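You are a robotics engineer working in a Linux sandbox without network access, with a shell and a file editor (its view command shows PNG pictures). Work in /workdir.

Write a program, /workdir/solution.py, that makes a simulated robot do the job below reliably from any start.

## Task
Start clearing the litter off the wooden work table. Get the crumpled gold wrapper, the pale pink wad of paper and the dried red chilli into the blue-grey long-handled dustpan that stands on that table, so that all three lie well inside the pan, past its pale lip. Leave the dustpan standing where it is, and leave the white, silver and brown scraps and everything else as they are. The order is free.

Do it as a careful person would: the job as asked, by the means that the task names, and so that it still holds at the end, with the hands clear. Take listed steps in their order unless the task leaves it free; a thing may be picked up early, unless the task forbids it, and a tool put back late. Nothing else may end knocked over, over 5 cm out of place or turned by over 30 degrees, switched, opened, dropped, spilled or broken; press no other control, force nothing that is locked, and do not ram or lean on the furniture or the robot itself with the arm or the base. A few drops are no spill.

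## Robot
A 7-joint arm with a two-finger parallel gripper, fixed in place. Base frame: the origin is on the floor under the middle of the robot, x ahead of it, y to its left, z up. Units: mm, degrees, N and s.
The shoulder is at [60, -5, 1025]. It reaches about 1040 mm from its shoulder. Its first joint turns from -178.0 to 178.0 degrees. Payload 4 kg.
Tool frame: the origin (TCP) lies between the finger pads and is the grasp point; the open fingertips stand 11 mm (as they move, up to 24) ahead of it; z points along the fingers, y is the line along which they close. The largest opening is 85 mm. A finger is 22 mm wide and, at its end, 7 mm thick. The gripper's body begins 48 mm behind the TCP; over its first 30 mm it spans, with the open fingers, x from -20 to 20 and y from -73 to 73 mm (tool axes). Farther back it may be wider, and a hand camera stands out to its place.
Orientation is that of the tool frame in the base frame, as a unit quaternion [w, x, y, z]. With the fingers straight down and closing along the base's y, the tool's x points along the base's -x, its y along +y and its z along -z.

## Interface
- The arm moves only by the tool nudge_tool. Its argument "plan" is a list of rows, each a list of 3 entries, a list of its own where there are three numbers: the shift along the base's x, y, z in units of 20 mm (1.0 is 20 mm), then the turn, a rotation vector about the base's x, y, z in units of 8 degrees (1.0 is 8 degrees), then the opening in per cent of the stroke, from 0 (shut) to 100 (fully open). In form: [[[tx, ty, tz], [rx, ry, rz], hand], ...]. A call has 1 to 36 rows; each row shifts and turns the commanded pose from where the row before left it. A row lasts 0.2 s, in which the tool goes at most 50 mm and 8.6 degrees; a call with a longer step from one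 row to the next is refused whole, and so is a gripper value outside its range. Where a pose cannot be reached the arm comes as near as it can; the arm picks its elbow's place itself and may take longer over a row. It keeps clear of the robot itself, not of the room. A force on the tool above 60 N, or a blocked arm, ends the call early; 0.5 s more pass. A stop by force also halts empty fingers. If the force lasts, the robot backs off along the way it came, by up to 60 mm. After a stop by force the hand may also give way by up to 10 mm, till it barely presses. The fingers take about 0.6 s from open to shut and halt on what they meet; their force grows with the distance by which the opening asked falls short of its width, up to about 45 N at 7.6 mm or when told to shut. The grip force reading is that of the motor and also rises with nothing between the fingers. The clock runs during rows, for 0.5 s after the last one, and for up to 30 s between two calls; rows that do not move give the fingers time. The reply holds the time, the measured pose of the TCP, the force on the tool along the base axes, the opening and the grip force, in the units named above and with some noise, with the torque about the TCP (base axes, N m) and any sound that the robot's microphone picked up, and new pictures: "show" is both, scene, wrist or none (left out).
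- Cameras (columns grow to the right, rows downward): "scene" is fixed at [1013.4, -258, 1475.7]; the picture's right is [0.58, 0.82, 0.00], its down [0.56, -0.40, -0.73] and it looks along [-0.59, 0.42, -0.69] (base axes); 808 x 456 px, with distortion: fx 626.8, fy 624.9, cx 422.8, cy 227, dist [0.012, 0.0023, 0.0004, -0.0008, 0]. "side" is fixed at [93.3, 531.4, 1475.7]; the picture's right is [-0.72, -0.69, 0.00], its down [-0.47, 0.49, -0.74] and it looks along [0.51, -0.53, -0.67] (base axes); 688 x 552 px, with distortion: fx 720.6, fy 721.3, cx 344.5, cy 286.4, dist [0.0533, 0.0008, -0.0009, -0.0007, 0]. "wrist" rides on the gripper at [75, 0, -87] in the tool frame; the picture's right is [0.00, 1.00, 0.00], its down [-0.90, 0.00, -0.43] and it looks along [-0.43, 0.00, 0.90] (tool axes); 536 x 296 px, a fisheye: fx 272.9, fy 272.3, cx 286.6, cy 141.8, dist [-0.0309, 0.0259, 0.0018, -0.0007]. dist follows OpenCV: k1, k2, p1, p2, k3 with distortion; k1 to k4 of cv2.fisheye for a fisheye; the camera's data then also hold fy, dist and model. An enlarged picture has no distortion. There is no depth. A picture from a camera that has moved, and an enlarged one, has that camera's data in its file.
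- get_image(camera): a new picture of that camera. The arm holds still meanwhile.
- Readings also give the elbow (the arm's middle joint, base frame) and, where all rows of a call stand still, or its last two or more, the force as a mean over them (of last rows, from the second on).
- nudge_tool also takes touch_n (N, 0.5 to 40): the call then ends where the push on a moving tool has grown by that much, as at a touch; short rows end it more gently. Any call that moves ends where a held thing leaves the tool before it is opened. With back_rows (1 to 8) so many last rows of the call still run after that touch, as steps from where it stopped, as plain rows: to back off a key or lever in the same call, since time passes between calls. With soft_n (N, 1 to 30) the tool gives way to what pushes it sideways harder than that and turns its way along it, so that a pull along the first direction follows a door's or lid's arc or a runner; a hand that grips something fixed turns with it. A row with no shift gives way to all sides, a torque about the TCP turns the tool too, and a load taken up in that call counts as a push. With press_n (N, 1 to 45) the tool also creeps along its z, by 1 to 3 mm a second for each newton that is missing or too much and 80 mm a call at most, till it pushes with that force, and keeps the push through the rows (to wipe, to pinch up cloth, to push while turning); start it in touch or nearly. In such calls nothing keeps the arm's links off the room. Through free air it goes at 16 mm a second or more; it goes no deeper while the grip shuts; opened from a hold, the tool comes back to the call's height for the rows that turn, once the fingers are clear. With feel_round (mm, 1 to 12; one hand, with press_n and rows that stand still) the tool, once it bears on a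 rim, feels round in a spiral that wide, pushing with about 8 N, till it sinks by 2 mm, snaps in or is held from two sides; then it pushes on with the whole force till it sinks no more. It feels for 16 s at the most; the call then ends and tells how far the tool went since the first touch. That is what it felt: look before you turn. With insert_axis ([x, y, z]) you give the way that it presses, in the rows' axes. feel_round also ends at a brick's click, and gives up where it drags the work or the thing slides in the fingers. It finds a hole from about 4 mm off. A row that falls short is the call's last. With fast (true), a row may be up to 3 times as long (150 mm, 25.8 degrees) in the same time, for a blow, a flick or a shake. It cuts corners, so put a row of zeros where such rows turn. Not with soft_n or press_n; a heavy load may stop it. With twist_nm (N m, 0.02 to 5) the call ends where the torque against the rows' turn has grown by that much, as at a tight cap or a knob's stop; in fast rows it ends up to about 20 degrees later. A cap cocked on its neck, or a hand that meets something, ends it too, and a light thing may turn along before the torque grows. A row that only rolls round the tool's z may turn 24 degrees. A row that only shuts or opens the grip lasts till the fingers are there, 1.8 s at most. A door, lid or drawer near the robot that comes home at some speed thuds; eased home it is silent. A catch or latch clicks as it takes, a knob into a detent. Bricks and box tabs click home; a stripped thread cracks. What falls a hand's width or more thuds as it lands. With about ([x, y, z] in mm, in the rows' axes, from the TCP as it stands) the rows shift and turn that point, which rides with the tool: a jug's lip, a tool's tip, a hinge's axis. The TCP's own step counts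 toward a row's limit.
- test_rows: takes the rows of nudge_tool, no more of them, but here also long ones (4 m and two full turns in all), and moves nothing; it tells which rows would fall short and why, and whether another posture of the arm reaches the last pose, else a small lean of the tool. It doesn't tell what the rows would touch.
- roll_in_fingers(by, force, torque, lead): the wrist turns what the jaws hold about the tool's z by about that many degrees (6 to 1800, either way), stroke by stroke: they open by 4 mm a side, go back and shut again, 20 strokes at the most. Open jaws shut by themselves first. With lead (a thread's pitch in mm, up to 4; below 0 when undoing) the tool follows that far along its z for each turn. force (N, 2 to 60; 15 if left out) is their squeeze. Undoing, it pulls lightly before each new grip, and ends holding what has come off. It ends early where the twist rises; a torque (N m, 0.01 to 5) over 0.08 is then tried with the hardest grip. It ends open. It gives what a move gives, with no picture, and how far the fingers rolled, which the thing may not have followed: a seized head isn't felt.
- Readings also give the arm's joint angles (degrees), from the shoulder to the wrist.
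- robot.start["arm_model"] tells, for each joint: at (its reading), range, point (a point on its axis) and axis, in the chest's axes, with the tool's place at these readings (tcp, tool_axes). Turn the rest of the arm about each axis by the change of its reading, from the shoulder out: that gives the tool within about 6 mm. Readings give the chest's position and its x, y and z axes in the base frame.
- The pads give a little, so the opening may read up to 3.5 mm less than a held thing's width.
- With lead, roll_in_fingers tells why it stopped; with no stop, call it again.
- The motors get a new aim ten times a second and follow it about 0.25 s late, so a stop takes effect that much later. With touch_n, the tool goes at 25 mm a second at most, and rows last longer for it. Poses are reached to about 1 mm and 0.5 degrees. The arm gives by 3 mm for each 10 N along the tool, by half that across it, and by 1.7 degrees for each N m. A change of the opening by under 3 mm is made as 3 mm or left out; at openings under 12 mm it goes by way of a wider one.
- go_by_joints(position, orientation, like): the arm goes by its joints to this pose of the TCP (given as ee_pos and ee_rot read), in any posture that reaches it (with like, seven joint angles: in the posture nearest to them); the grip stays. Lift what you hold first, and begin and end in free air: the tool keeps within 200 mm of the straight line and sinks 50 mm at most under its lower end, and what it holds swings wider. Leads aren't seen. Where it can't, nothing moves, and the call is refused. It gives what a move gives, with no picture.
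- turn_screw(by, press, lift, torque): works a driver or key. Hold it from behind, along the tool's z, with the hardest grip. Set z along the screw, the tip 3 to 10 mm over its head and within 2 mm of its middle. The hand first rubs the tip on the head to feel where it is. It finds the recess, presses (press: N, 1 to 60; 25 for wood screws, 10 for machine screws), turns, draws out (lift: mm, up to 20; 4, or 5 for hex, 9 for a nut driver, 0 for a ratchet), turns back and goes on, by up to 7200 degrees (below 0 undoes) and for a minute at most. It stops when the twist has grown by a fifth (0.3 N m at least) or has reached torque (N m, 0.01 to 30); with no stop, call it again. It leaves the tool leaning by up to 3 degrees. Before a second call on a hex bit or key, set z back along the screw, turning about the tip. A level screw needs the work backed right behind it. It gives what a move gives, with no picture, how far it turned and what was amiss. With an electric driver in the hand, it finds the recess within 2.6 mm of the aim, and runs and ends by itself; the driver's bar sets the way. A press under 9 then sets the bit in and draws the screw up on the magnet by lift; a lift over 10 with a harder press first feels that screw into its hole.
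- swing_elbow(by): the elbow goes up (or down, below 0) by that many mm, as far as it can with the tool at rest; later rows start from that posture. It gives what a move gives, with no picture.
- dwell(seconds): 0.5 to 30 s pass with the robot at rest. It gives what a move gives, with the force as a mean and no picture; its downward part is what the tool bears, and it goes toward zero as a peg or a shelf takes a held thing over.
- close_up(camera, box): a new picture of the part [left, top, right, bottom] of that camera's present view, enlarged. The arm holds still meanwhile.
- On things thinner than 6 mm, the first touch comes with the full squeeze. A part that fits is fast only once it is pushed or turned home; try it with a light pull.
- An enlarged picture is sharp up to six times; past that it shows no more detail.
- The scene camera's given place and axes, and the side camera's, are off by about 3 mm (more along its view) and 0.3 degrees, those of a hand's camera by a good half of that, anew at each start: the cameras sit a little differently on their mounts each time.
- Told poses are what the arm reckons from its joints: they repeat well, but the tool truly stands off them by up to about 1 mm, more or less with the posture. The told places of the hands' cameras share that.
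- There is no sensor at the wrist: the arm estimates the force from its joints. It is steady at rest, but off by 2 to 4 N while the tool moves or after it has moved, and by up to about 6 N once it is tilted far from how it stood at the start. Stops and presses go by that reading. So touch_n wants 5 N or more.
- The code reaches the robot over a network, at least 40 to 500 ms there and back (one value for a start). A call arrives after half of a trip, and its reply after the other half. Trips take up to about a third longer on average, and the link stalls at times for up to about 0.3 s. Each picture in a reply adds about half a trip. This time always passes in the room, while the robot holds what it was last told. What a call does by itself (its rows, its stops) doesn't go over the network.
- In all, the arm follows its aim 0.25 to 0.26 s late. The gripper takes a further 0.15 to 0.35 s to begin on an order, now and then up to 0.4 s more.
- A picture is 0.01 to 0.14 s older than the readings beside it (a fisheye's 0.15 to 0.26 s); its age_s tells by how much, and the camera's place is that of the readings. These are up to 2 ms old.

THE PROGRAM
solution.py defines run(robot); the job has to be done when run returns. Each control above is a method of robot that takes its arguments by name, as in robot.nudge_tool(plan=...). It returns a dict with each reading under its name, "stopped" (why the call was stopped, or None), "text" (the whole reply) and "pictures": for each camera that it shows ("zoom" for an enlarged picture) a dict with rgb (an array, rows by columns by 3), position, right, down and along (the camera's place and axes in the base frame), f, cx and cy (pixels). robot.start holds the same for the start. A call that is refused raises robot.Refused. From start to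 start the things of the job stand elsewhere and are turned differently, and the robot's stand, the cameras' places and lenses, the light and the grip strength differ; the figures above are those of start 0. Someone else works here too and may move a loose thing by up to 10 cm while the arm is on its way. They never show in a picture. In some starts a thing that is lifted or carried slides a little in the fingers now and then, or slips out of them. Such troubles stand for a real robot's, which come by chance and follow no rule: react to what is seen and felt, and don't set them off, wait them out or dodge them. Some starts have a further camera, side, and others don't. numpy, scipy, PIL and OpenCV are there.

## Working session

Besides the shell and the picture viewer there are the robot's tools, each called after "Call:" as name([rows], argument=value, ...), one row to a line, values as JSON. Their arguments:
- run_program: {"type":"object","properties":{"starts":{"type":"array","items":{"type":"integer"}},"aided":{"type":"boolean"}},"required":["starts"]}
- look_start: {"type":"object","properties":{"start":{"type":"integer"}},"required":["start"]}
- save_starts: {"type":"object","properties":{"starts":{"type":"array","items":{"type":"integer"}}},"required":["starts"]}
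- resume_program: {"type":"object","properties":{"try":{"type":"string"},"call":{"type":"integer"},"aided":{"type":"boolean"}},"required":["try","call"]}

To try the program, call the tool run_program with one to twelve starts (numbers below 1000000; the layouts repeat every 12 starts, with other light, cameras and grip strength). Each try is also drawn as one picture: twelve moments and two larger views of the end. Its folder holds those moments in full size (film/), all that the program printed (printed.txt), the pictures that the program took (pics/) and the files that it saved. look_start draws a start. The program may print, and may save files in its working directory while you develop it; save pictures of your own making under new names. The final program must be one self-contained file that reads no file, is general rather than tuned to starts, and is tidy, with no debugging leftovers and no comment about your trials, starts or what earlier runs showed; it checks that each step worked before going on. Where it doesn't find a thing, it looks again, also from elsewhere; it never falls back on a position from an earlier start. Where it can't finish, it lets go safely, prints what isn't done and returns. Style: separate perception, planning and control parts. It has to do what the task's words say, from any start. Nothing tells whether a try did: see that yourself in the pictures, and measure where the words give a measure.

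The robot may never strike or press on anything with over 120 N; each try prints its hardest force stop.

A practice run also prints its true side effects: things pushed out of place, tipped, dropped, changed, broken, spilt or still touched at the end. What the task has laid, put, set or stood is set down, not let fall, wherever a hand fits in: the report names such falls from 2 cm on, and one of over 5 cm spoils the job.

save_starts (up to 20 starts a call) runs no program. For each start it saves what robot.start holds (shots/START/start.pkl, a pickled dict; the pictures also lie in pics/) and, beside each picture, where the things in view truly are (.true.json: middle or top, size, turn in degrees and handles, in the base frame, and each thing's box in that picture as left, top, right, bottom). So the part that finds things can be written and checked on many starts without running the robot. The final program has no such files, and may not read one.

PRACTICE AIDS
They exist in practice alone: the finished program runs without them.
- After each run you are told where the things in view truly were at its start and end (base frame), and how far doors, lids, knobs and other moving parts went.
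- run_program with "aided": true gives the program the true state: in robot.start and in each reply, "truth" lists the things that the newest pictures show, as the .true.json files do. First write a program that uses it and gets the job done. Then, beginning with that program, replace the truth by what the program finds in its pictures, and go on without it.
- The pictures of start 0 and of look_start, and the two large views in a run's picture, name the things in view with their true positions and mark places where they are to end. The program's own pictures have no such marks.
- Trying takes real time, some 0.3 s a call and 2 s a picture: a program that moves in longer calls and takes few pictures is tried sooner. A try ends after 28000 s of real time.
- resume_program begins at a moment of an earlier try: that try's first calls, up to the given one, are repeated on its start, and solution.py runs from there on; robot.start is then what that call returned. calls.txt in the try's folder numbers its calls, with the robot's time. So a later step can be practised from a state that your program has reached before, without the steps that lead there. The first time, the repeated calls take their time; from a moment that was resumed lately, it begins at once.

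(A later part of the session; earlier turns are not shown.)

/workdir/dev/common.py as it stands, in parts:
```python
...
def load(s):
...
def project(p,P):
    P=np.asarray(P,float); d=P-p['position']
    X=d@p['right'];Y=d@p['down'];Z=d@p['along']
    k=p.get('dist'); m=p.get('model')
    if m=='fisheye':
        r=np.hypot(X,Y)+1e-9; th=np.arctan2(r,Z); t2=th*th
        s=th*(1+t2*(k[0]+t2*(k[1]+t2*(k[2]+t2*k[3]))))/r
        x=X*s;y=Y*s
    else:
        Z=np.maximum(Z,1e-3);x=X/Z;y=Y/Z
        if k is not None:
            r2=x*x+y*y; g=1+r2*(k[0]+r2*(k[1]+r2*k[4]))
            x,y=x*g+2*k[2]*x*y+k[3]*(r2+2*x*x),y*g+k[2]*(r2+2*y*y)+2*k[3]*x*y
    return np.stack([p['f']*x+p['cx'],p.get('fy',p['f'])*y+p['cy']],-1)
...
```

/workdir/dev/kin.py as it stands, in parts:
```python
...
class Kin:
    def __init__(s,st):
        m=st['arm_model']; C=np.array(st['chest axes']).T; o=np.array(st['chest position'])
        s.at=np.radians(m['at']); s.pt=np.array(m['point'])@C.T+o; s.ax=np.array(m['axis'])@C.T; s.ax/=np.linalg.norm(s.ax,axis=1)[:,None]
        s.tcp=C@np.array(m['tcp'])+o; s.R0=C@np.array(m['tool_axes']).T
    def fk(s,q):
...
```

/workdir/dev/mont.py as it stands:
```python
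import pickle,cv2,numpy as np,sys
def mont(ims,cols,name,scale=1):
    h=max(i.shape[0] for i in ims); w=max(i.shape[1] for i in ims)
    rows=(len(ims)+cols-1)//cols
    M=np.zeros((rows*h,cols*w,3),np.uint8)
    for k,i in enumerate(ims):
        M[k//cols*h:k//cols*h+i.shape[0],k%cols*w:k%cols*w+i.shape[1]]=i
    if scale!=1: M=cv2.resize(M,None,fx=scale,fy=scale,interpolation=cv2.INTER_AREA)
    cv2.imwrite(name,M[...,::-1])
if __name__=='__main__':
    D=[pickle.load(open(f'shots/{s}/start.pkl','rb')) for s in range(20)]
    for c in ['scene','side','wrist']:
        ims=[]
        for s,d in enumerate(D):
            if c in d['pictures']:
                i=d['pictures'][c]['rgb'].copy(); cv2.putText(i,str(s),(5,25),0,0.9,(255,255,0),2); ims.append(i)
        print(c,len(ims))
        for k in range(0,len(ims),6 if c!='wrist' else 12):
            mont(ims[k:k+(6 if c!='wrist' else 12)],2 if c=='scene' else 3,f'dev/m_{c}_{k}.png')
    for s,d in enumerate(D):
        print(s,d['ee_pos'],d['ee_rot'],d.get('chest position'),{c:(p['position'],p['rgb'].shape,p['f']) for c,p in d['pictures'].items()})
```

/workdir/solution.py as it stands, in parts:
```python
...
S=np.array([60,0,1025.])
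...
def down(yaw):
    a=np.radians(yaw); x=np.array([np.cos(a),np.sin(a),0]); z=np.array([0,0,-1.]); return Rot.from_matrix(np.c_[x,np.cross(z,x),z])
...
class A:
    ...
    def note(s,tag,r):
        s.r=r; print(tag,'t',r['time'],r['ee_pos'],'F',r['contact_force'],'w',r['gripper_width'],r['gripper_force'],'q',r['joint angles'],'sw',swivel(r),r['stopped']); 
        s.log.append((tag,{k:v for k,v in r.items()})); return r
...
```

View /workdir/dev/w.png

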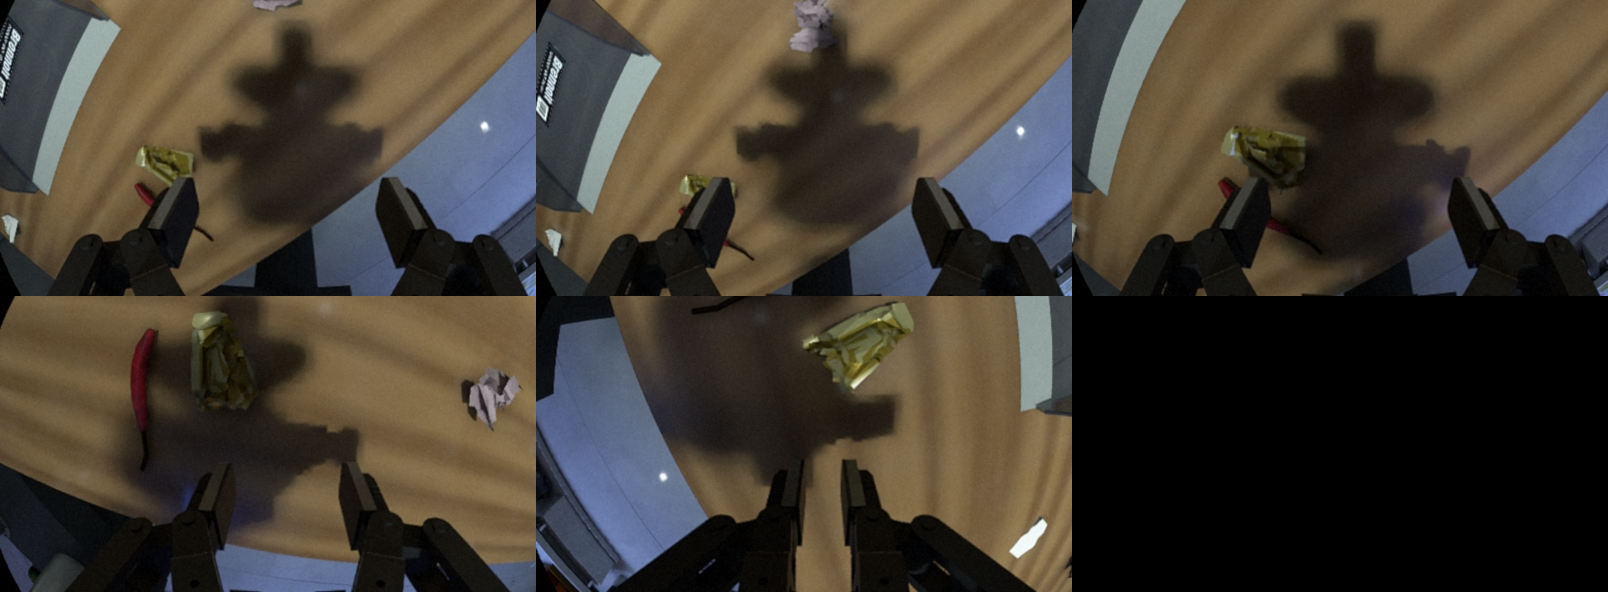

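```bash
cd /workdir; mkdir -p src; cat > src/a_geometry.py <<'E'
"""Picks the gold wrapper, the pink wad and the red chilli off the table and sets them down in the dustpan.

Parts: shapes and kinematics, perception, planning, control.
Units are mm and degrees, in the base frame unless said otherwise.

A pose is [x, y, z, heading, lean_x, lean_y]: the TCP, the compass direction of the tool's x (the
camera's side), and the angle and direction by which the wrist leans away from above the TCP.
Bodies are modelled as sets of balls, rows of [x, y, z, radius].
"""
from dataclasses import dataclass
from itertools import permutations

import cv2
import numpy as np
from scipy.optimize import minimize
from scipy.spatial.transform import Rotation


# ======================================================================================
# Shapes and kinematics
# ======================================================================================

@dataclass(frozen=True)
class Kind:
    """A piece of litter: its name, its height and the size of its coloured part from above."""
    name: str
    height: float
    length: float
    width: float


CHILLI = Kind("dried red chilli", 12, 72, 12)
WRAPPER = Kind("gold wrapper", 24, 60, 40)
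WAD = Kind("pink wad", 26, 44, 34)
LITTER = (CHILLI, WRAPPER, WAD)
STALK = 35          # the chilli's dark stalk reaches this far past its red body

STROKE = 85.0       # widest opening of the fingers
WRIST_BACK = 309.5  # from the TCP back to the wrist joint
UP = np.array([0.0, 0.0, 1.0])


def direction(degrees):
    """Level unit vectors in these compass directions."""
    angle = np.radians(degrees)
    return np.stack([np.cos(angle), np.sin(angle)], -1)


def bearing(vector):
    return np.degrees(np.arctan2(vector[..., 1], vector[..., 0]))


def wrap(degrees):
    return (degrees + 180) % 360 - 180


def norm(vectors):
    return np.linalg.norm(vectors, axis=-1)


def excess(value, limit=0.0):
    return np.maximum(value - limit, 0.0)


def grid(*axes):
    """All combinations of the values on these axes, one to a row."""
    return np.stack(np.meshgrid(*axes, indexing="ij"), -1).reshape(-1, len(axes)).astype(float)


def join(*columns):
    """Stacks arrays side by side along their last axis; a plain number fills a column."""
    shape = np.broadcast_shapes(*(np.shape(c)[:-1] for c in columns))
    return np.concatenate([np.broadcast_to(c, shape + (np.shape(c)[-1:] or (1,))) for c in columns], -1)


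def ball_gaps(balls, others):
    """The gap from each of the balls to the nearest of the others."""
    gaps = np.full(balls.shape[:-1], np.inf)
    for other in others:
        gaps = np.minimum(gaps, norm(balls[..., :3] - other[:3]) - other[3])
    return gaps - balls[..., 3]


def lowest(balls):
    return (balls[..., 2] - balls[..., 3]).min(-1)


def tool_axes(poses):
    """The tool's x, y and z at these poses, as the columns of matrices."""
    flat = np.reshape(poses, (-1, 6))
    x = join(direction(flat[:, 3]), 0)
    upright = np.stack([x, np.cross(-UP, x), np.broadcast_to(-UP, x.shape)], -1)
    lean = Rotation.from_rotvec(join(-flat[:, 5:6], flat[:, 4:5], 0), degrees=True).as_matrix()
    return (lean @ upright).reshape(np.shape(poses)[:-1] + (3, 3))


def backed_off(poses, distance):
    """The poses drawn back along the fingers."""
    return poses - join(distance * tool_axes(poses)[..., 2], 0, 0, 0)


def raised(poses, distance):
    return poses + np.multiply.outer(distance, [0, 0, 1, 0, 0, 0])


def from_tool(poses, balls):
    """Where balls that ride on the tool are at these poses."""
    return join(poses[..., None, :3] + balls[:, :3] @ np.swapaxes(tool_axes(poses), -1, -2), balls[:, 3:])


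def to_tool(pose, balls):
    return join((balls[:, :3] - pose[:3]) @ tool_axes(pose), balls[:, 3:])


def finger_reach(opening):
    """How far the fingertips stand ahead of the TCP."""
    return np.interp(opening, [17, 30, 42, 59, 72, STROKE], [24, 23.1, 22, 18.6, 15.2, 10.5])


def fingertips(opening):
    """The corners of the fingertips in the tool frame, as small balls."""
    return np.array([[x, side * (opening / 2 + y), finger_reach(opening) - 1.5, 1.5]
                     for side in (-1, 1) for x in (-9.5, 9.5) for y in (1.5, 5.5)])


def hand_balls(opening):
    """The fingers, the gripper's body, its cameras and the last link, in the tool frame."""
    half, tip = opening / 2, finger_reach(opening)
    finger = [(x, half + 3.5, tip - back, 7) for x in (-6, 6) for back in (7, 19)]
    finger += [(0, half + 7, tip - 32, 14), (0, half + 13, tip - 46, 19),
               (0, 32 + 0.45 * half, tip - 65, 20), (0, 36 + 0.35 * half, -68, 20)]
    body = [(0, 0, -72, 32), (0, 0, -105, 43), (0, 0, -145, 45), (0, 0, -185, 45), (0, 0, -225, 45),
            (0, 0, -265, 50), (52, 0, -105, 17), (81, 0, -100, 22), (-44, 0, -100, 29),
            (58, -30, -150, 22), (58, 0, -152, 24), (58, 30, -150, 22)]
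    return np.array(finger + [(x, -y, z, r) for x, y, z, r in finger] + body, float)


class Arm:
    """The arm's kinematics, built from the model that the robot gives of itself."""

    def __init__(self, start):
        model = start["arm_model"]
        axes, origin = np.array(start["chest axes"]), np.array(start["chest position"])
        self.zero = np.array(model["at"])
        self.limits = np.array(model["range"])
        self.points = np.array(model["point"]) @ axes + origin
        self.axes = np.array(model["axis"]) @ axes
        self.axes /= norm(self.axes)[:, None]
        self.tcp = np.array(model["tcp"]) @ axes + origin
        self.tool = (np.array(model["tool_axes"]) @ axes).T
        self.shoulder = np.array([*self.points[0, :2], self.points[1, 2]])
        self.upper = norm(self.points[3] - self.points[1])
        self.fore = norm(self.points[5] - self.points[3])

    def forward(self, joints):
        """The TCP, the tool's axes, and a point and the direction of each joint's axis."""
        turns = Rotation.from_rotvec(self.axes * (joints - self.zero)[:, None], degrees=True).as_matrix()
        turn, shift, points, axes = np.eye(3), np.zeros(3), [], []
        for point, axis, own in zip(self.points, self.axes, turns):
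            points.append(turn @ point + shift)
            axes.append(turn @ axis)
            turn, shift = turn @ own, turn @ (point - own @ point) + shift
        return turn @ self.tcp + shift, turn @ self.tool, np.array(points), np.array(axes)

    def track(self, joints, path):
        """The joint angles and elbow places that the arm takes along a path, by least joint motion."""
        angles, elbows = [], []
        for position, wanted in zip(path[:, :3], tool_axes(path)):
            for _ in range(2):
                tcp, tool, points, axes = self.forward(joints)
                error = np.r_[(position - tcp) / 1000, Rotation.from_matrix(wanted @ tool.T).as_rotvec()]
                jacobian = np.r_[np.cross(axes, tcp - points).T / 1000, axes.T]
                step = jacobian.T @ np.linalg.solve(jacobian @ jacobian.T + 1e-5 * np.eye(6), error)
                joints = joints + np.degrees(step)
            angles.append(joints)
            elbows.append(points[3])
        return np.array(angles), np.array(elbows)

    def upright_elbow(self, wrists):
        """Where the elbow is when it stands straight above the line from shoulder to wrist."""
        span = norm(wrists - self.shoulder)[..., None]
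        along = (wrists - self.shoulder) / span
        across = UP - along * along[..., 2:]
        foot = (span ** 2 + self.upper ** 2 - self.fore ** 2) / (2 * span)
        rise = np.sqrt(excess(self.upper ** 2 - foot ** 2))
        return self.shoulder + along * foot + across / norm(across)[..., None] * rise

    def link_balls(self, elbows, wrists):
        """The upper arm and the forearm."""
        elbows, wrists = elbows[..., None, :], wrists[..., None, :]
        upper = self.shoulder + np.linspace(0, 1, 9)[:, None] * (elbows - self.shoulder)
        fore = elbows + np.linspace(0, 1, 8)[1:, None] * (wrists - elbows)
        radii = np.array([62, 56, 52, 50, 50, 50, 52, 58, 64, 58, 52, 46, 46, 48, 52, 58], float)
        return join(np.concatenate([upper, fore], -2), radii[:, None])

    def facing(self, poses):
        """The compass direction in which the arm stretches out to these poses."""
        return bearing(wrist_of(poses) - self.shoulder)


def wrist_of(poses):
    return backed_off(poses, WRIST_BACK)[..., :3]


@dataclass(frozen=True)
class Pan:
    """The dustpan's place. Its own frame: origin on the table under the label, x across, y inward."""
    x: float
    y: float
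    table: float
    yaw: float

    FLOOR = 3           # height of its floor over the table
    HALF_WIDTH = 135
    LIP_FRONT = -128.5
    LIP_BACK = -96
    BACK = 140

    def to_base(self, rows):
        """Points or balls, from the pan's frame to the base frame."""
        level = rows[..., :1] * direction(self.yaw) + rows[..., 1:2] * direction(self.yaw + 90)
        return join(level + (self.x, self.y), rows[..., 2:3] + self.table, rows[..., 3:])

    def local(self, points):
        offset = points[..., :2] - (self.x, self.y)
        return np.stack([offset @ direction(self.yaw), offset @ direction(self.yaw + 90)], -1)

    def covers(self, points, margin=0.0):
        x, y = np.moveaxis(self.local(points), -1, 0)
        return (abs(x) < self.HALF_WIDTH + margin) & (y > self.LIP_FRONT - margin) & (y < self.BACK + margin)

    def ground(self, point):
        """The height of what lies under this point: the pan's floor or the table."""
        return self.table + self.FLOOR * float(self.covers(point, -10))

    def depth_inside(self, balls):
        """How far the outermost of these balls lies within the flat floor behind the lip."""
        x, y = np.moveaxis(self.local(balls), -1, 0)
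        return (np.minimum(110 - abs(x), -self.LIP_BACK - abs(y)) - balls[..., 3]).min(-1)

    def rim(self):
        """Balls along the top edge of the side walls, the back wall and its comb."""
        corners = np.array([[132, -112, 12], [132, -50, 53], [132, 0, 76], [130, 50, 92], [126, 95, 101],
                            [105, 122, 106], [60, 122, 110], [0, 122, 112]], float)
        side = np.concatenate([np.linspace(a, b, 7) for a, b in zip(corners, corners[1:])])
        radii = np.interp(side[:, 1], [60, 122], [4, 16])
        side = join(side - UP * excess(radii, 4)[:, None], radii[:, None])
        return self.to_base(np.r_[side, side * (-1, 1, 1, 1)])

    def walls(self):
        """Balls that fill the walls from the rim down."""
        rim = self.rim()[::2]
        layers = [join(rim[:, :2], self.table + share * (rim[:, 2:3] - self.table), 14)
                  for share in (0.1, 0.3, 0.5, 0.7, 0.95)]
        return np.concatenate(layers)

    def handle(self):
        """Balls along the long handle, which leans back a little and ends in a bent grip."""
        z = np.arange(0, 890, 15.0)
        y = np.interp(z, [0, 100, 740, 886], [106, 108, 133, 180])
        radii = np.interp(z, [110, 130, 700, 800], [16, 12, 13, 45])
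        return self.to_base(np.stack([0 * z, y, z, radii], -1))

    def distance_to(self, other):
        """The farthest that any corner of the pan lies from the same corner of the other."""
        corners = grid([-self.HALF_WIDTH, self.HALF_WIDTH], [self.LIP_FRONT, self.BACK], [0])
        return norm((self.to_base(corners) - other.to_base(corners))[:, :2]).max()


@dataclass(frozen=True)
class State:
    """What the robot's readings say of the arm."""
    pose: np.ndarray
    joints: np.ndarray
    elbow: np.ndarray
    opening: float

    @staticmethod
    def read(reply, arm):
        w, x, y, z = reply["ee_rot"]
        axes = Rotation.from_quat([x, y, z, w]).as_matrix()
        back = -axes[:, 2]
        lean = direction(bearing(back)) * np.degrees(np.arccos(np.clip(back[2], -1, 1)))
        pose = np.r_[reply["ee_pos"], 0, lean]
        own_x = axes[:, 0] @ tool_axes(pose)
        joints = np.array(reply["joint angles"], float)
        # Headings aren't wrapped: they count along with the last joint, which can't turn all round.
        expected = arm.facing(pose) + joints[6]
        pose[3] = expected + wrap(-bearing(own_x) - expected)
        return State(pose, joints, np.array(reply["elbow"], float), float(reply["gripper_width"]))

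    def balls(self, arm):
        return np.r_[from_tool(self.pose, hand_balls(self.opening)),
                     arm.link_balls(self.elbow, wrist_of(self.pose))]


E
cat > src/b_perception.py <<'E'
# ======================================================================================
# Perception
# ======================================================================================

@dataclass(frozen=True)
class Patch:
    """A square of a level plane, cut into cells: rows run along y, columns along x."""
    x: float
    y: float
    half: float
    cell: float

    @property
    def size(self):
        return int(2 * self.half / self.cell) + 1

    def place(self, rows, columns):
        return np.stack([columns, rows], -1) * self.cell + (self.x - self.half, self.y - self.half)

    def index(self, points):
        cells = np.rint((points[..., :2] - (self.x - self.half, self.y - self.half)) / self.cell)
        cells = np.clip(cells, 0, self.size - 1).astype(int)
        return cells[..., 1], cells[..., 0]

    def points(self, z):
        return join(self.place(*np.indices((self.size, self.size))), z)

    def disc(self, radius):
        return cv2.getStructuringElement(cv2.MORPH_ELLIPSE, (2 * int(round(radius / self.cell)) + 1,) * 2)

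    def opened(self, mask, radius):
        return cv2.morphologyEx(mask.astype(np.uint8), cv2.MORPH_OPEN, self.disc(radius)) > 0

    def closed(self, mask, radius):
        return cv2.morphologyEx(mask.astype(np.uint8), cv2.MORPH_CLOSE, self.disc(radius)) > 0

    def distance(self, mask):
        """Each cell's distance from the mask."""
        return np.minimum(cv2.distanceTransform((~mask).astype(np.uint8), cv2.DIST_L2, 5), 1e4) * self.cell


def workspace(cell):
    return Patch(300, 0, 1000, cell)


def project(camera, points):
    """The pixels at which a camera sees these points, and whether they fall within its picture."""
    offset = points - camera["position"]
    x, y, z = offset @ camera["right"], offset @ camera["down"], offset @ camera["along"]
    k = camera["dist"]
    if camera["model"] == "fisheye":
        radius = np.hypot(x, y) + 1e-9
        angle = np.minimum(np.arctan2(radius, z), 1.5)
        scale = angle * np.polyval([k[3], k[2], k[1], k[0], 1], angle ** 2) / radius
        x, y, ahead = x * scale, y * scale, angle < 1.05
    else:
        x, y = x / np.maximum(z, 1), y / np.maximum(z, 1)
        square = x * x + y * y
        scale = np.polyval([k[4], k[1], k[0], 1], np.minimum(square, 2))
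        x, y, ahead = (x * scale + 2 * k[2] * x * y + k[3] * (square + 2 * x * x),
                       y * scale + 2 * k[3] * x * y + k[2] * (square + 2 * y * y), (z > 1) & (square < 2))
    column, row = camera["f"] * x + camera["cx"], camera["fy"] * y + camera["cy"]
    height, width = camera["rgb"].shape[:2]
    return column, row, ahead & (column > 1) & (column < width - 2) & (row > 1) & (row < height - 2)


def hidden(eye, points, balls):
    """Whether any of the balls stands in the line of sight from the eye to each point."""
    rays = (points - eye).astype(np.float32)
    lengths = norm(rays)
    rays /= lengths[..., None]
    covered = np.zeros(lengths.shape, bool)
    for ball in balls:
        offset = (ball[:3] - eye).astype(np.float32)
        square = float(offset @ offset - ball[3] ** 2)
        if square > 0:
            along = rays @ offset
            covered |= (along > square ** 0.5) & (along < lengths)
    return covered


class View:
    """A picture whose colours are told relative to the table's wood, which cancels light and cast.

    The channels are redness log(R/G), blueness log(B/G) and brightness log(G), all 0 on the wood.
    """

    def __init__(self, picture, robot_balls):
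        self.camera = picture
        self.eye = np.array(picture["position"], float)
        self.robot_balls = robot_balls + (0, 0, 0, 3)
        red, green, blue = np.moveaxis(np.log(cv2.GaussianBlur(np.float32(picture["rgb"]), (0, 0), 0.8) + 4), -1, 0)
        colours = np.stack([red - green, blue - green, green], -1)
        orange = colours[(abs(colours[..., 0] - 0.22) < 0.22) & (abs(colours[..., 1] + 0.38) < 0.24) & (green > 3.4)]
        self.colours = colours - np.median(orange, 0) if len(orange) > 500 else np.full_like(colours, 9)

    def sample(self, points):
        """The colours at these points, and whether the points fall within the picture."""
        column, row, inside = project(self.camera, np.reshape(points, (-1,) + points.shape[-2:]))
        colours = cv2.remap(self.colours, np.float32(column), np.float32(row), cv2.INTER_LINEAR)
        return colours.reshape(points.shape), inside.reshape(points.shape[:-1])

    def look(self, points, screens=()):
        """The colours at these points, and whether they are in sight past the robot and other screens."""
        colours, seen = self.sample(points)
        seen[seen] = ~hidden(self.eye, points[seen], [*self.robot_balls, *screens])
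        return colours, seen


def hue_distance(colours, redness, blueness):
    return np.hypot(colours[..., 0] - redness, colours[..., 1] - blueness)


def is_wood(colours):
    """Bare wood, also where shade turns it bluer."""
    shade = np.clip(-0.16 * colours[..., 2], 0, 0.16)
    return hue_distance(colours, -0.25 * shade, 0.7 * shade) < 0.11 + 0.4 * shade


def is_grey(colours):
    return hue_distance(colours, -0.28, 0.39) < 0.12


def has_colour_of(kind, colours):
    redness, blueness = colours[..., 0], colours[..., 1]
    if kind is CHILLI:
        return (redness > 0.3) & (blueness > -0.1)
    if kind is WRAPPER:
        return (redness < -0.06) & (redness > -0.3) & (redness + 0.7 * blueness < -0.085)
    return (redness + 0.7 * blueness > 0.095) & (abs(redness + 0.1) < 0.09) & (abs(blueness - 0.38) < 0.15)


# ----- the dustpan -----

PAN_PATTERN = [  # left, right, front, back, brightness against the wood; later rows lie on top
    (-135, 135, Pan.LIP_FRONT, Pan.LIP_BACK, 0.5),
    (-135, 135, Pan.LIP_BACK, Pan.BACK, -0.32),
    (-53, 53, -18, 19, -0.9),
    (-48, -23, -11, 13, 0.45),
    (-17, 45, -13, 1, 0.5),
]


def pan_pattern(local, blur):
    """The brightness and the greyness expected at points of the pan's frame."""
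    def within(value, low, high):
        return 0.5 * (np.tanh((value - low) / blur) - np.tanh((value - high) / blur))

    brightness, greyness = np.zeros(local.shape[:-1]), np.zeros(local.shape[:-1])
    for left, right, front, back, level in PAN_PATTERN:
        share = within(local[..., 0], left, right) * within(local[..., 1], front, back)
        brightness += share * (level - brightness)
        greyness += share * (1 - greyness)
    return brightness, greyness


def on_pan_pattern(local):
    """The parts of the pattern that the walls don't hide: the floor, the lip and the wood before it."""
    x, y = abs(local[..., 0]), local[..., 1]
    return ((x < 90) & (y > -150) & (y < 50)) | ((x < 155) & (y > -150) & (y < -114))


def pan_features(colours):
    return np.clip(colours[..., 2], -1, 0.8), np.clip(colours[..., 1] / 0.35, 0, 1) * (colours[..., 0] < 0.1)


def search_pan(view, table):
    """The place at which the pan's pattern best matches a view, if the table has this height."""
    area, stencil = workspace(6), Patch(0, 0, 216, 6)
    colours, seen = view.look(area.points(table + Pan.FLOOR))
    grey = is_grey(colours) & seen
    pale, wood = grey & (colours[..., 2] > 0.15), is_wood(colours) & seen
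    maps = np.float32([pale, grey & ~pale, wood])
    best, found = -1.0, None
    for yaw in range(0, 360, 6):
        local = Pan(0, 0, table, yaw).local(stencil.points(0))
        brightness, greyness = pan_pattern(local, 1)
        used, front = on_pan_pattern(local), local[..., 1] < Pan.LIP_BACK
        light, dark = used & (brightness > 0.3), used & (brightness < -0.2)
        weights = [(light & front) / (light & front).sum() + 0.7 * (light & ~front) / (light & ~front).sum(),
                   dark / dark.sum(), (used & (greyness < 0.1)) / (used & (greyness < 0.1)).sum()]
        parts = [cv2.filter2D(m, -1, np.float32(w), borderType=cv2.BORDER_CONSTANT) for m, w in zip(maps, weights)]
        score = parts[0] * (parts[1] + 0.1) * (parts[2] + 0.1)
        if score.max() > best:
            best = score.max()
            found = Pan(*area.place(*np.unravel_index(score.argmax(), score.shape)), table, yaw)
    return found


def fit_pan(views, guess, free_height=False):
    """Refines a guess of the pan's place. Gives the pan and how well its pattern matches (0 to 1)."""
    local = grid(np.arange(-154, 155, 4), np.arange(-149, 50, 3), [Pan.FLOOR])
    local = local[on_pan_pattern(local)]
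    pan, match = guess, 0.0
    for blur in (9, 3):
        brightness, greyness = pan_pattern(local, blur)
        in_sight = [(view, view.look(pan.to_base(local))[1]) for view in views]
        in_sight = [(view, seen) for view, seen in in_sight if seen.mean() > 0.45 and greyness[seen].std() > 0.2]
        if not in_sight:
            return guess, 0.0

        def moved(step, base=pan):
            return Pan(base.x + step[0], base.y + step[1], base.table + sum(step[3:]), base.yaw + step[2] / 2)

        def mismatch(step):
            total = 0.0
            for view, seen in in_sight:
                bright, grey = pan_features(view.sample(moved(step).to_base(local[seen]))[0])
                total += 0.7 * correlation(bright, brightness[seen]) + 0.3 * correlation(grey, greyness[seen])
            return -total / len(in_sight)

        count = 4 if free_height else 3
        simplex = np.r_[np.zeros((1, count)), blur * np.eye(count)]
        result = minimize(mismatch, simplex[0], method="Nelder-Mead",
                          options={"initial_simplex": simplex, "xatol": 0.2, "fatol": 1e-3})
        pan, match = moved(result.x), -result.fun
    return pan, match


def correlation(a, b):
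    a, b = a - a.mean(), b - b.mean()
    return float(a @ b / (norm(a) * norm(b) + 1e-6))


PAN_MATCH = 0.55    # a pattern that matches at least this well is the pan


def find_pan(views, heights):
    """Searches the views for the pan on a table of any of these heights; None if it isn't there."""
    best, found = PAN_MATCH, None
    for view in views:
        for table in heights:
            pan, match = fit_pan([view], search_pan(view, table), free_height=len(heights) > 1)
            if match > best:
                best, found = match, pan
        if best > 0.8:
            break
    return found


# ----- the litter -----

@dataclass(frozen=True)
class Sighting:
    """A piece of litter as one view shows it."""
    kind: Kind
    centre: np.ndarray  # its middle, at half its height
    axis: float         # compass direction of its length
    cells: np.ndarray   # the level places that its coloured part covers
    balls: np.ndarray
    quality: float      # 1 for a blob of just the right size, shape and surroundings


def litter_balls(kind, centre, axis, cells):
    """Balls that fill a piece of litter; the chilli's stalk is allowed for at both ends."""
    along, across = direction(axis), direction(axis + 90)
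    radius = kind.height / 2
    if kind is CHILLI:
        offsets = np.linspace(-1, 1, 11)[:, None] * along * (kind.length / 2 + STALK - radius)
    else:
        rays = direction(axis + np.arange(0, 360, 45))
        extent = np.percentile((cells - centre[:2]) @ rays.T, 99, axis=0)
        offsets = np.r_[rays * excess(extent, radius)[:, None], [0 * across]]
    return join(centre[:2] + offsets, centre[2], radius)


def find_litter(view, kind, pan, area):
    """All blobs within the area that could be this piece of litter, the likeliest first."""
    z = pan.ground(np.array([area.x, area.y])) + kind.height / 2
    points = area.points(z)
    colours, seen = view.look(points, pan.handle())
    mask = area.opened(area.closed(has_colour_of(kind, colours) & seen, 3), 2)
    count, labels, stats, _ = cv2.connectedComponentsWithStats(area.closed(mask, 5).astype(np.uint8))
    usual = 0.72 * kind.length * kind.width
    found = []
    for label in range(1, count):
        cover = stats[label, cv2.CC_STAT_AREA] * area.cell ** 2
        if not 0.2 * usual < cover < 3.5 * usual:
            continue
        blob = labels == label
        cells = points[blob][:, :2]
        spreads, axes = np.linalg.eigh(np.cov(cells.T))
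        away = area.distance(blob)
        ring = (away > 3) & (away < 11)
        quality = (likeness(cover, usual, 0.8) * likeness(4 * spreads[1] ** 0.5, kind.length, 0.45)
                   * surroundings(colours[blob], colours[ring & seen], kind) * (0.5 + 0.5 * seen[ring].mean()))
        if quality > 0.2:
            centre, axis = np.r_[cells.mean(0), z], float(bearing(axes[:, 1]))
            found.append(Sighting(kind, centre, axis, cells, litter_balls(kind, centre, axis, cells), quality))
    return sorted(found, key=lambda sighting: -sighting.quality)


def likeness(value, usual, spread):
    return float(np.exp(-0.5 * (np.log(value / usual) / spread) ** 2))


def surroundings(inside, ring, kind):
    """How much a blob looks like a thing on the table or in the pan, not a sheen or something beyond."""
    if len(ring) < 10:
        return 0.0
    ground = np.clip(np.mean(is_wood(ring) | is_grey(ring)) / 0.6, 0, 1)
    if kind is not WAD:
        return float(ground)
    # Pale pink is bright in blue against any ground, and redder than white, silver or grey.
    blue = np.percentile(inside[:, 1] + inside[:, 2], 70) - np.median(ring[:, 1] + ring[:, 2])
    hue = hue_distance(np.median(inside, 0), -0.12, 0.39)
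    return float(ground * np.interp(blue, [-0.1, 0.25], [0, 1]) * np.interp(hue, [0.05, 0.11], [1, 0]))


def table_outline(bare):
    """The table top: the convex outline of the largest stretch of bare wood."""
    contours, _ = cv2.findContours(bare.astype(np.uint8), cv2.RETR_EXTERNAL, cv2.CHAIN_APPROX_SIMPLE)
    outline = np.zeros(bare.shape, np.uint8)
    if contours:
        cv2.fillConvexPoly(outline, cv2.convexHull(max(contours, key=cv2.contourArea)), 1)
    return outline > 0


def find_neighbours(view, sighting, pan):
    """Small balls on whatever else lies round a piece of litter, where the fingers shouldn't land."""
    area = Patch(*sighting.centre[:2], 90, 2)
    points = area.points(sighting.centre[2] - sighting.kind.height / 4)
    colours, seen = view.look(points)
    own = np.zeros(seen.shape, bool)
    own[area.index(sighting.cells)] = True
    ground = is_wood(colours) | (is_grey(colours) & pan.covers(points))
    other = seen & ~ground & (colours[..., 2] > -1) & (area.distance(own) > 7)
    other = area.opened(other & table_outline(area.opened(ground & seen, 4)), 2)
    other[1::2], other[:, 1::2] = False, False
    return join(points[other], 2)


class TableMap:
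    """Where the table is and where big things stand on it, gathered from all views so far."""

    def __init__(self):
        self.area = workspace(6)
        self.seen = np.zeros((self.area.size,) * 2, bool)
        self.bare = self.seen.copy()

    def add(self, view, pan):
        colours, seen = view.look(self.area.points(pan.table), np.r_[pan.handle(), pan.walls()] + (0, 0, 0, 6))
        self.seen |= seen
        self.bare |= seen & is_wood(colours)

    def top(self, pan):
        return table_outline(self.area.opened(self.bare, 12) | pan.covers(self.area.points(0)))

    def big_things(self, pan):
        """The stretches of the table, far wider than any scrap, that no view has shown bare."""
        covered = self.seen & ~self.bare & self.top(pan) & ~pan.covers(self.area.points(0), 15)
        return self.area.opened(covered, 42)


E
cat > dev/build.sh <<'E'
#!/bin/sh
cd /workdir; cat src/*.py > solution.py
E
chmod +x dev/build.sh; dev/build.sh
cat > dev/t_hand.py <<'E'
import sys; sys.path.insert(0,'/workdir/dev')
from common import *
import solution as S
d,T=load(0); arm=S.Arm(d)
L=[l[1] for l in pickle.load(open('runs/006_start0/log.pkl','rb')) if l[0]=='zoom']
ims=[]
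def draw(p,balls):
    im=np.clip((p['rgb']/255.)**0.6*255,0,255).astype(np.uint8)
    for b in balls:
        q=project(p,b[:3]); r=p['f']*b[3]/((b[:3]-p['position'])@p['along'])
        if abs(q).max()<3000 and r>0: cv2.circle(im,(int(q[0]),int(q[1])),int(r),(255,0,0),1,cv2.LINE_AA)
    return im
pan=S.Pan(636,325,780,-45)
for r in L[2:]:
    st=S.State.read(r,arm); print(st.pose.round(1),st.joints[6])
    ims.append(draw(r['pictures']['zoom'],st.balls(arm)))
for s,c in [(7,'side'),(11,'side')]:
    d,T=load(s); arm=S.Arm(d); st=S.State.read(d,arm); pan=S.Pan(*T['pan']['top'][:2],780,T['pan']['yaw'])
    ims.append(draw(d['pictures'][c],np.r_[st.balls(arm),pan.rim(),pan.handle()]))
mont(ims,2,'dev/hand.png')
E
python3 dev/t_hand.py
```

```text
[5.199e+02 5.050e+01 8.503e+02 6.010e+01 0.000e+00 2.000e-01] 40.4
[5.199e+02 5.050e+01 8.503e+02 6.010e+01 0.000e+00 2.000e-01] 40.4
[ 5.205e+02  4.880e+01  8.504e+02  1.203e+02 -2.000e-01  1.000e-01] 89.6
[ 5.205e+02  4.880e+01  8.504e+02  1.203e+02 -2.000e-01  1.000e-01] 89.6
```

View /workdir/dev/hand.png

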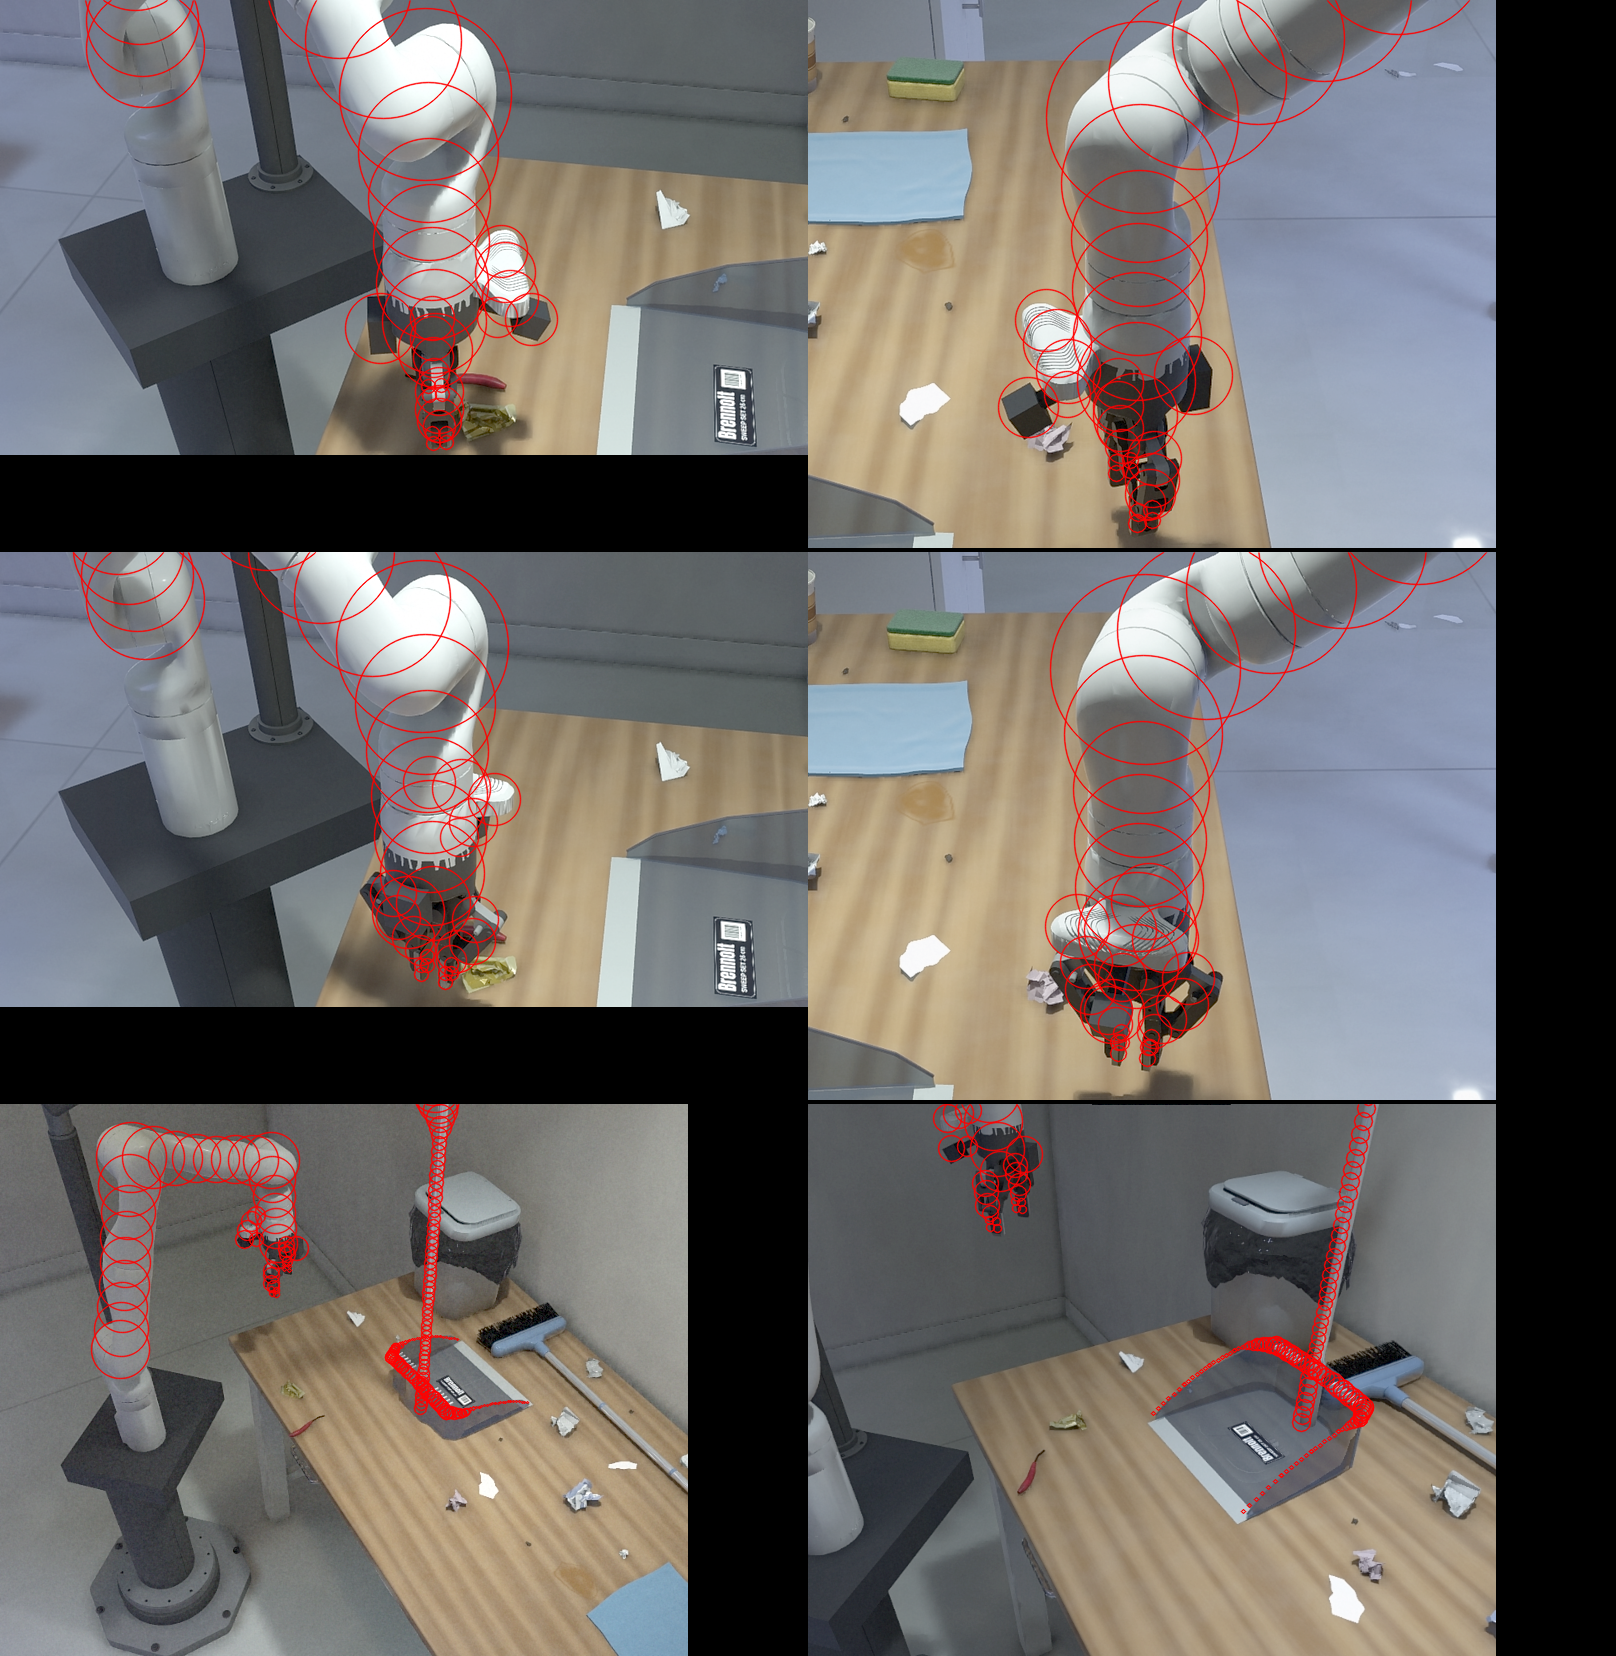

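```bash
cd /workdir; sed -i 's/(0, 32 + 0.45 \* half, tip - 65, 20), (0, 36 + 0.35 \* half, -68, 20)\]/(0, 36 + 0.42 * half, tip - 65, 20), (0, 42 + 0.28 * half, -68, 20)]/; s/(-44, 0, -100, 29)/(-45, 0, -106, 30)/' src/a_geometry.py; dev/build.sh
cat > dev/t_perc.py <<'E'
import sys,time; sys.path.insert(0,'/workdir/dev')
from common import *
import solution as S
np.set_printoptions(precision=1,suppress=True,linewidth=200)
N={S.CHILLI:'dried chilli',S.WRAPPER:'toffee wrapper',S.WAD:'paper wad'}
for s in eval(sys.argv[1]):
    d,T=load(s); arm=S.Arm(d); st=S.State.read(d,arm); tp=S.Pan(*T['pan']['top'][:2],780,T['pan']['yaw'])
    for c in ['scene','side','wrist']:
        t=time.time(); v=S.View(d['pictures'][c],st.balls(arm))
        pan=S.find_pan([v],[720,800,880]); t1=time.time()-t
        o=f'{s} {c:5s} '
        if pan is None: o+='NOPAN'+' '*24
        else: o+=f'{pan.x-tp.x:5.0f}{pan.y-tp.y:5.0f}{pan.table-780:5.0f}{S.wrap(pan.yaw-tp.yaw):6.1f} m{S.fit_pan([v],pan)[1]:.2f}  '
        t=time.time()
        for k in S.LITTER:
            F=[f for f in S.find_litter(v,k,tp,S.workspace(2.5)) if np.linalg.norm(f.centre[:2]-arm.shoulder[:2])<950]
            e=[np.linalg.norm(f.centre[:2]-T[N[k]]['centre'][:2]) for f in F]
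            o+='| '+' '.join((f'{x:.0f}' if x<30 else f'FP{tp.local(f.centre).round()}')+f'/{f.quality:.2f}' for x,f in zip(e,F)).ljust(9) if F else '| --       '
        print(o,f'{t1:.1f} {time.time()-t:.1f}',flush=True)
E
export OMP_NUM_THREADS=1 OPENBLAS_NUM_THREADS=1; python3 dev/t_perc.py "range(0,30)" > dev/p1.txt & python3 dev/t_perc.py "range(30,60)" > dev/p2.txt; wait; cat dev/p1.txt dev/p2.txt | grep -v wrist | awk '{$NF="";$(NF-1)="";print}' | head -70; grep wrist dev/p1.txt | head -14
```

```text
Still running in the background as job /tmp/bash_jobs.1000/f31698487048 (pid 1745).
```

```bash
cd /workdir; wc -l dev/p1.txt dev/p2.txt; head -20 dev/p1.txt; top -bn1 | head -12
```

```text
   76 dev/p1.txt
   73 dev/p2.txt
  149 total
0 scene     1   -4    7   0.1 m0.94  | 17/0.83  | 4/0.97   | 4/0.97    7.5 0.8
0 side     -3    5    5  -0.1 m0.94  | 22/0.91  | 16/0.99  | 9/0.93    8.4 0.5
0 wrist    99  163 -162  -0.2 m0.77  | 19/0.92  | 7/0.98   | 11/0.77   8.0 0.5
1 scene    -4   -3   16   0.1 m0.95  | 22/0.94  | 5/0.99 FP[ -80. -788.]/0.30| 8/0.90 FP[  645. -1154.]/0.35 8.6 0.8
1 side     -6   -6  -15   0.2 m0.86  | 21/0.98  | 2/0.98   | 3/1.00 FP[  487. -1149.]/0.25 8.5 0.8
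1 wrist   -10  -10    6   0.2 m0.95  | 26/0.97  | 9/0.78   | 9/0.89    7.9 0.5
2 scene     5   -7   13   0.2 m0.95  | 18/0.93  | 5/0.98 FP[-423.   81.]/0.41 FP[-686. -196.]/0.39| 4/0.97    7.9 0.9
2 side     -3  -18   19   0.0 m0.96  | 17/0.96  | 8/0.98   | 6/0.93    6.5 0.6
2 wrist    -6   -3    4  -0.1 m0.97  | 21/0.86  | 16/0.70  | 16/0.22   7.3 0.5
3 scene     2   -3    5  -0.1 m0.95  | 17/0.97  | 14/1.00  | 0/0.94 FP[-72. 171.]/0.40 7.5 0.8
3 side    -26  -26   24   0.2 m0.94  | 23/0.97  | 20/1.00  | 9/0.94 FP[82. 64.]/0.32 8.0 0.9
3 wrist    -4   -0    4  -0.0 m0.94  | --       | --       | 5/0.62    7.4 0.5
4 scene    -4   -6    6   0.2 m0.93  | 21/0.97  | 3/0.97   | 4/0.72 FP[ 563. -904.]/0.23 9.9 1.1
4 side      2   -2    4   0.2 m0.93  | 14/0.97  | 2/0.91   | 5/0.97    7.6 1.0
4 wrist    -4   -5    0   0.1 m0.96  | 16/0.99  | --       | --        7.1 0.5
5 scene    -3   -7    7   0.1 m0.95  | 25/0.99  | 1/0.97   | 5/0.99 FP[-412.  163.]/0.26 7.4 0.5
5 side      2   -3    3   0.0 m0.94  | 17/0.94  | 9/0.84   | 3/0.97    6.2 0.5
5 wrist    -4   -4    4   0.1 m0.97  | 22/0.99  | 9/0.71   | 1/0.98    7.1 0.4
6 scene     5   -4    3  -0.0 m0.96  | 19/0.97  | 6/0.97   | 5/0.97 FP[  416. -1305.]/0.43 FP[ -297. -1217.]/0.40 FP[ -594. -1205.]/0.28 FP[-684. -844.]/0.27 FP[  194. -1288.]/0.21 7.6 1.3
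6 side    -11    9    5   0.3 m0.92  | 26/0.99  | 17/0.99  | 17/0.78   7.7 0.6
top - 16:52:21 up 34 min,  0 users,  load average: 2.62, 2.17, 1.23
Tasks: 84 total, 3 running, 81 sleep, 0 d-sleep, 0 stopped, 0 zombie
%Cpu(s):100.0 us,  0.0 sy,  0.0 ni,  0.0 id,  0.0 wa,  0.0 hi,  0.0 si,  0.0 st 
MiB Mem :   3984.7 total,   3161.8 free,    502.5 used,    539.4 buff/cache     
MiB Swap:      0.0 total,      0.0 free,      0.0 used.   3482.3 avail Mem 

  PID USER      PR  NI    VIRT    RES    SHR S  %CPU  %MEM     TIME+ COMMAND
 1751 agent     20   0  515704 130256  56640 R  97.4   3.2   9:58.60 python3.13
 1752 agent     20   0  516028 130812  56860 R  97.4   3.2   9:56.80 python3.13
    1 root      10 -10   65556  13168   9984 S   0.0   0.3   0:08.85 process_a+
    2 root      20   0       0      0      0 S   0.0   0.0   0:00.00 kthreadd
    3 root      20   0       0      0      0 S   0.0   0.0   0:00.00 pool_work+
```

```bash
cd /workdir; sleep 150; cat dev/p1.txt dev/p2.txt > dev/p.txt; wc -l dev/p.txt; python3 - <<'E'
import re
for l in open('/workdir/dev/p.txt'):
    parts=l.split('|'); h=parts[0].split(); bad=False
    if 'NOPAN' in l: bad=h[1]!='wrist'
    else:
        v=re.findall(r'-?\d+\.?\d*',parts[0][len(h[0])+6:]); bad=max(abs(float(x)) for x in v[:3])>35 or abs(float(v[3]))>2 or float(v[4])<0.8
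    if h[1]!='wrist':
        for p in parts[1:]:
            t=p.split()[0]
            if t.startswith(('--','FP')) or float(t.split('/')[1])<0.65: bad=True
    else:
        for p in parts[1:]:
            if p.split()[0].startswith('FP'): bad=True
    if bad: print(l.strip()[:200])
E
```

```text
180 dev/p.txt
0 wrist    99  163 -162  -0.2 m0.77  | 19/0.92  | 7/0.98   | 11/0.77   8.0 0.5
8 wrist    -2   -5    7   0.1 m0.96  | 20/0.98  | --       | FP[296. -95.]/0.31 6.0 0.4
9 wrist    -2   -8    7   0.0 m0.96  | 20/0.98  | --       | FP[-229.  159.]/0.24 6.7 0.5
11 wrist  -371-1046-2133 172.2 m0.71  | 20/0.99  | 3/1.00   | --        6.4 0.4
12 scene    10    2   -7  -0.3 m0.94  | FP[  26. -247.]/0.84| 20/0.95  | 13/0.91   6.4 0.6
12 wrist     9  -41   19   0.8 m0.90  | 23/0.94  | 7/0.97   | --        7.2 0.5
14 scene     1    5   -0   0.4 m0.91  | 16/0.88  | 13/0.99  | 8/0.53 FP[  410. -1311.]/0.23 6.6 0.6
14 wrist   -37    5   26   0.5 m0.85  | 20/0.96  | 12/0.99  | 6/0.93    6.5 0.5
23 wrist  -641 -765-1637-177.6 m0.73  | 20/1.00  | 2/1.00   | --        7.4 0.4
27 wrist  -481   28  -11 176.8 m0.68  | 16/0.88  | 13/0.98  | 3/0.85    7.4 0.5
31 wrist  -222 -307 -385  -6.2 m0.68  | 18/0.90  | --       | 6/0.89    7.8 0.4
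33 wrist  -113 -472 -354 175.4 m0.69  | 20/0.95  | --       | 4/0.88    7.7 0.4
36 wrist  -148 -380 -361 178.6 m0.68  | 18/0.92  | 7/0.98   | --        8.9 0.4
38 wrist   -46    2   37   0.3 m0.85  | 20/0.99  | 12/0.99  | --        5.8 0.4
40 wrist    58   -5  -79   2.0 m0.87  | 17/0.97  | 3/1.00   | --        7.2 0.4
41 wrist    -3  -12    9  -0.2 m0.95  | FP[ 185. -132.]/0.64| --       | 4/0.99    8.6 0.5
42 wrist    -5   -8   12  -0.3 m0.96  | --       | --       | FP[296. -96.]/0.70 7/0.63 6.9 0.6
43 wrist   427-1210 -245  -7.3 m0.71  | 20/0.98  | 12/0.52  | --        6.4 0.4
44 scene    -6   -0    8   0.1 m0.90  | 14/0.90  | 8/0.98 FP[  498. -1263.]/0.26 FP[  252. -1069.]/0.25| 5/0.61    6.2 0.7
45 scene    16  -19   13   0.3 m0.94  | 19/0.80  | 18/0.42  | 2/0.88    8.2 0.6
45 side      1   -5   -2  -0.2 m0.93  | 22/0.85  | 6/0.40   | 5/0.82    6.2 0.7
46 wrist    -4   -5   10   0.2 m0.96  | 22/0.99  | --       | FP[-347.  152.]/0.61 8.5 0.6
51 wrist  -421 -272 -327-178.7 m0.67  | 22/0.96  | 17/0.47  | 6/0.70    7.2 0.4
52 side    -18    6   17   0.3 m0.93  | 19/0.58  | 9/0.98   | 3/0.70    7.1 0.8
55 wrist    -8   16  -79-175.1 m0.70  | 20/0.99  | 6/0.68   | 7/0.65 FP[ 334. -240.]/0.29 9.7 0.7
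56 scene     4   -0    7  -0.2 m0.89  | 19/0.95  | 5/0.53   | 7/0.87    9.0 0.7
```

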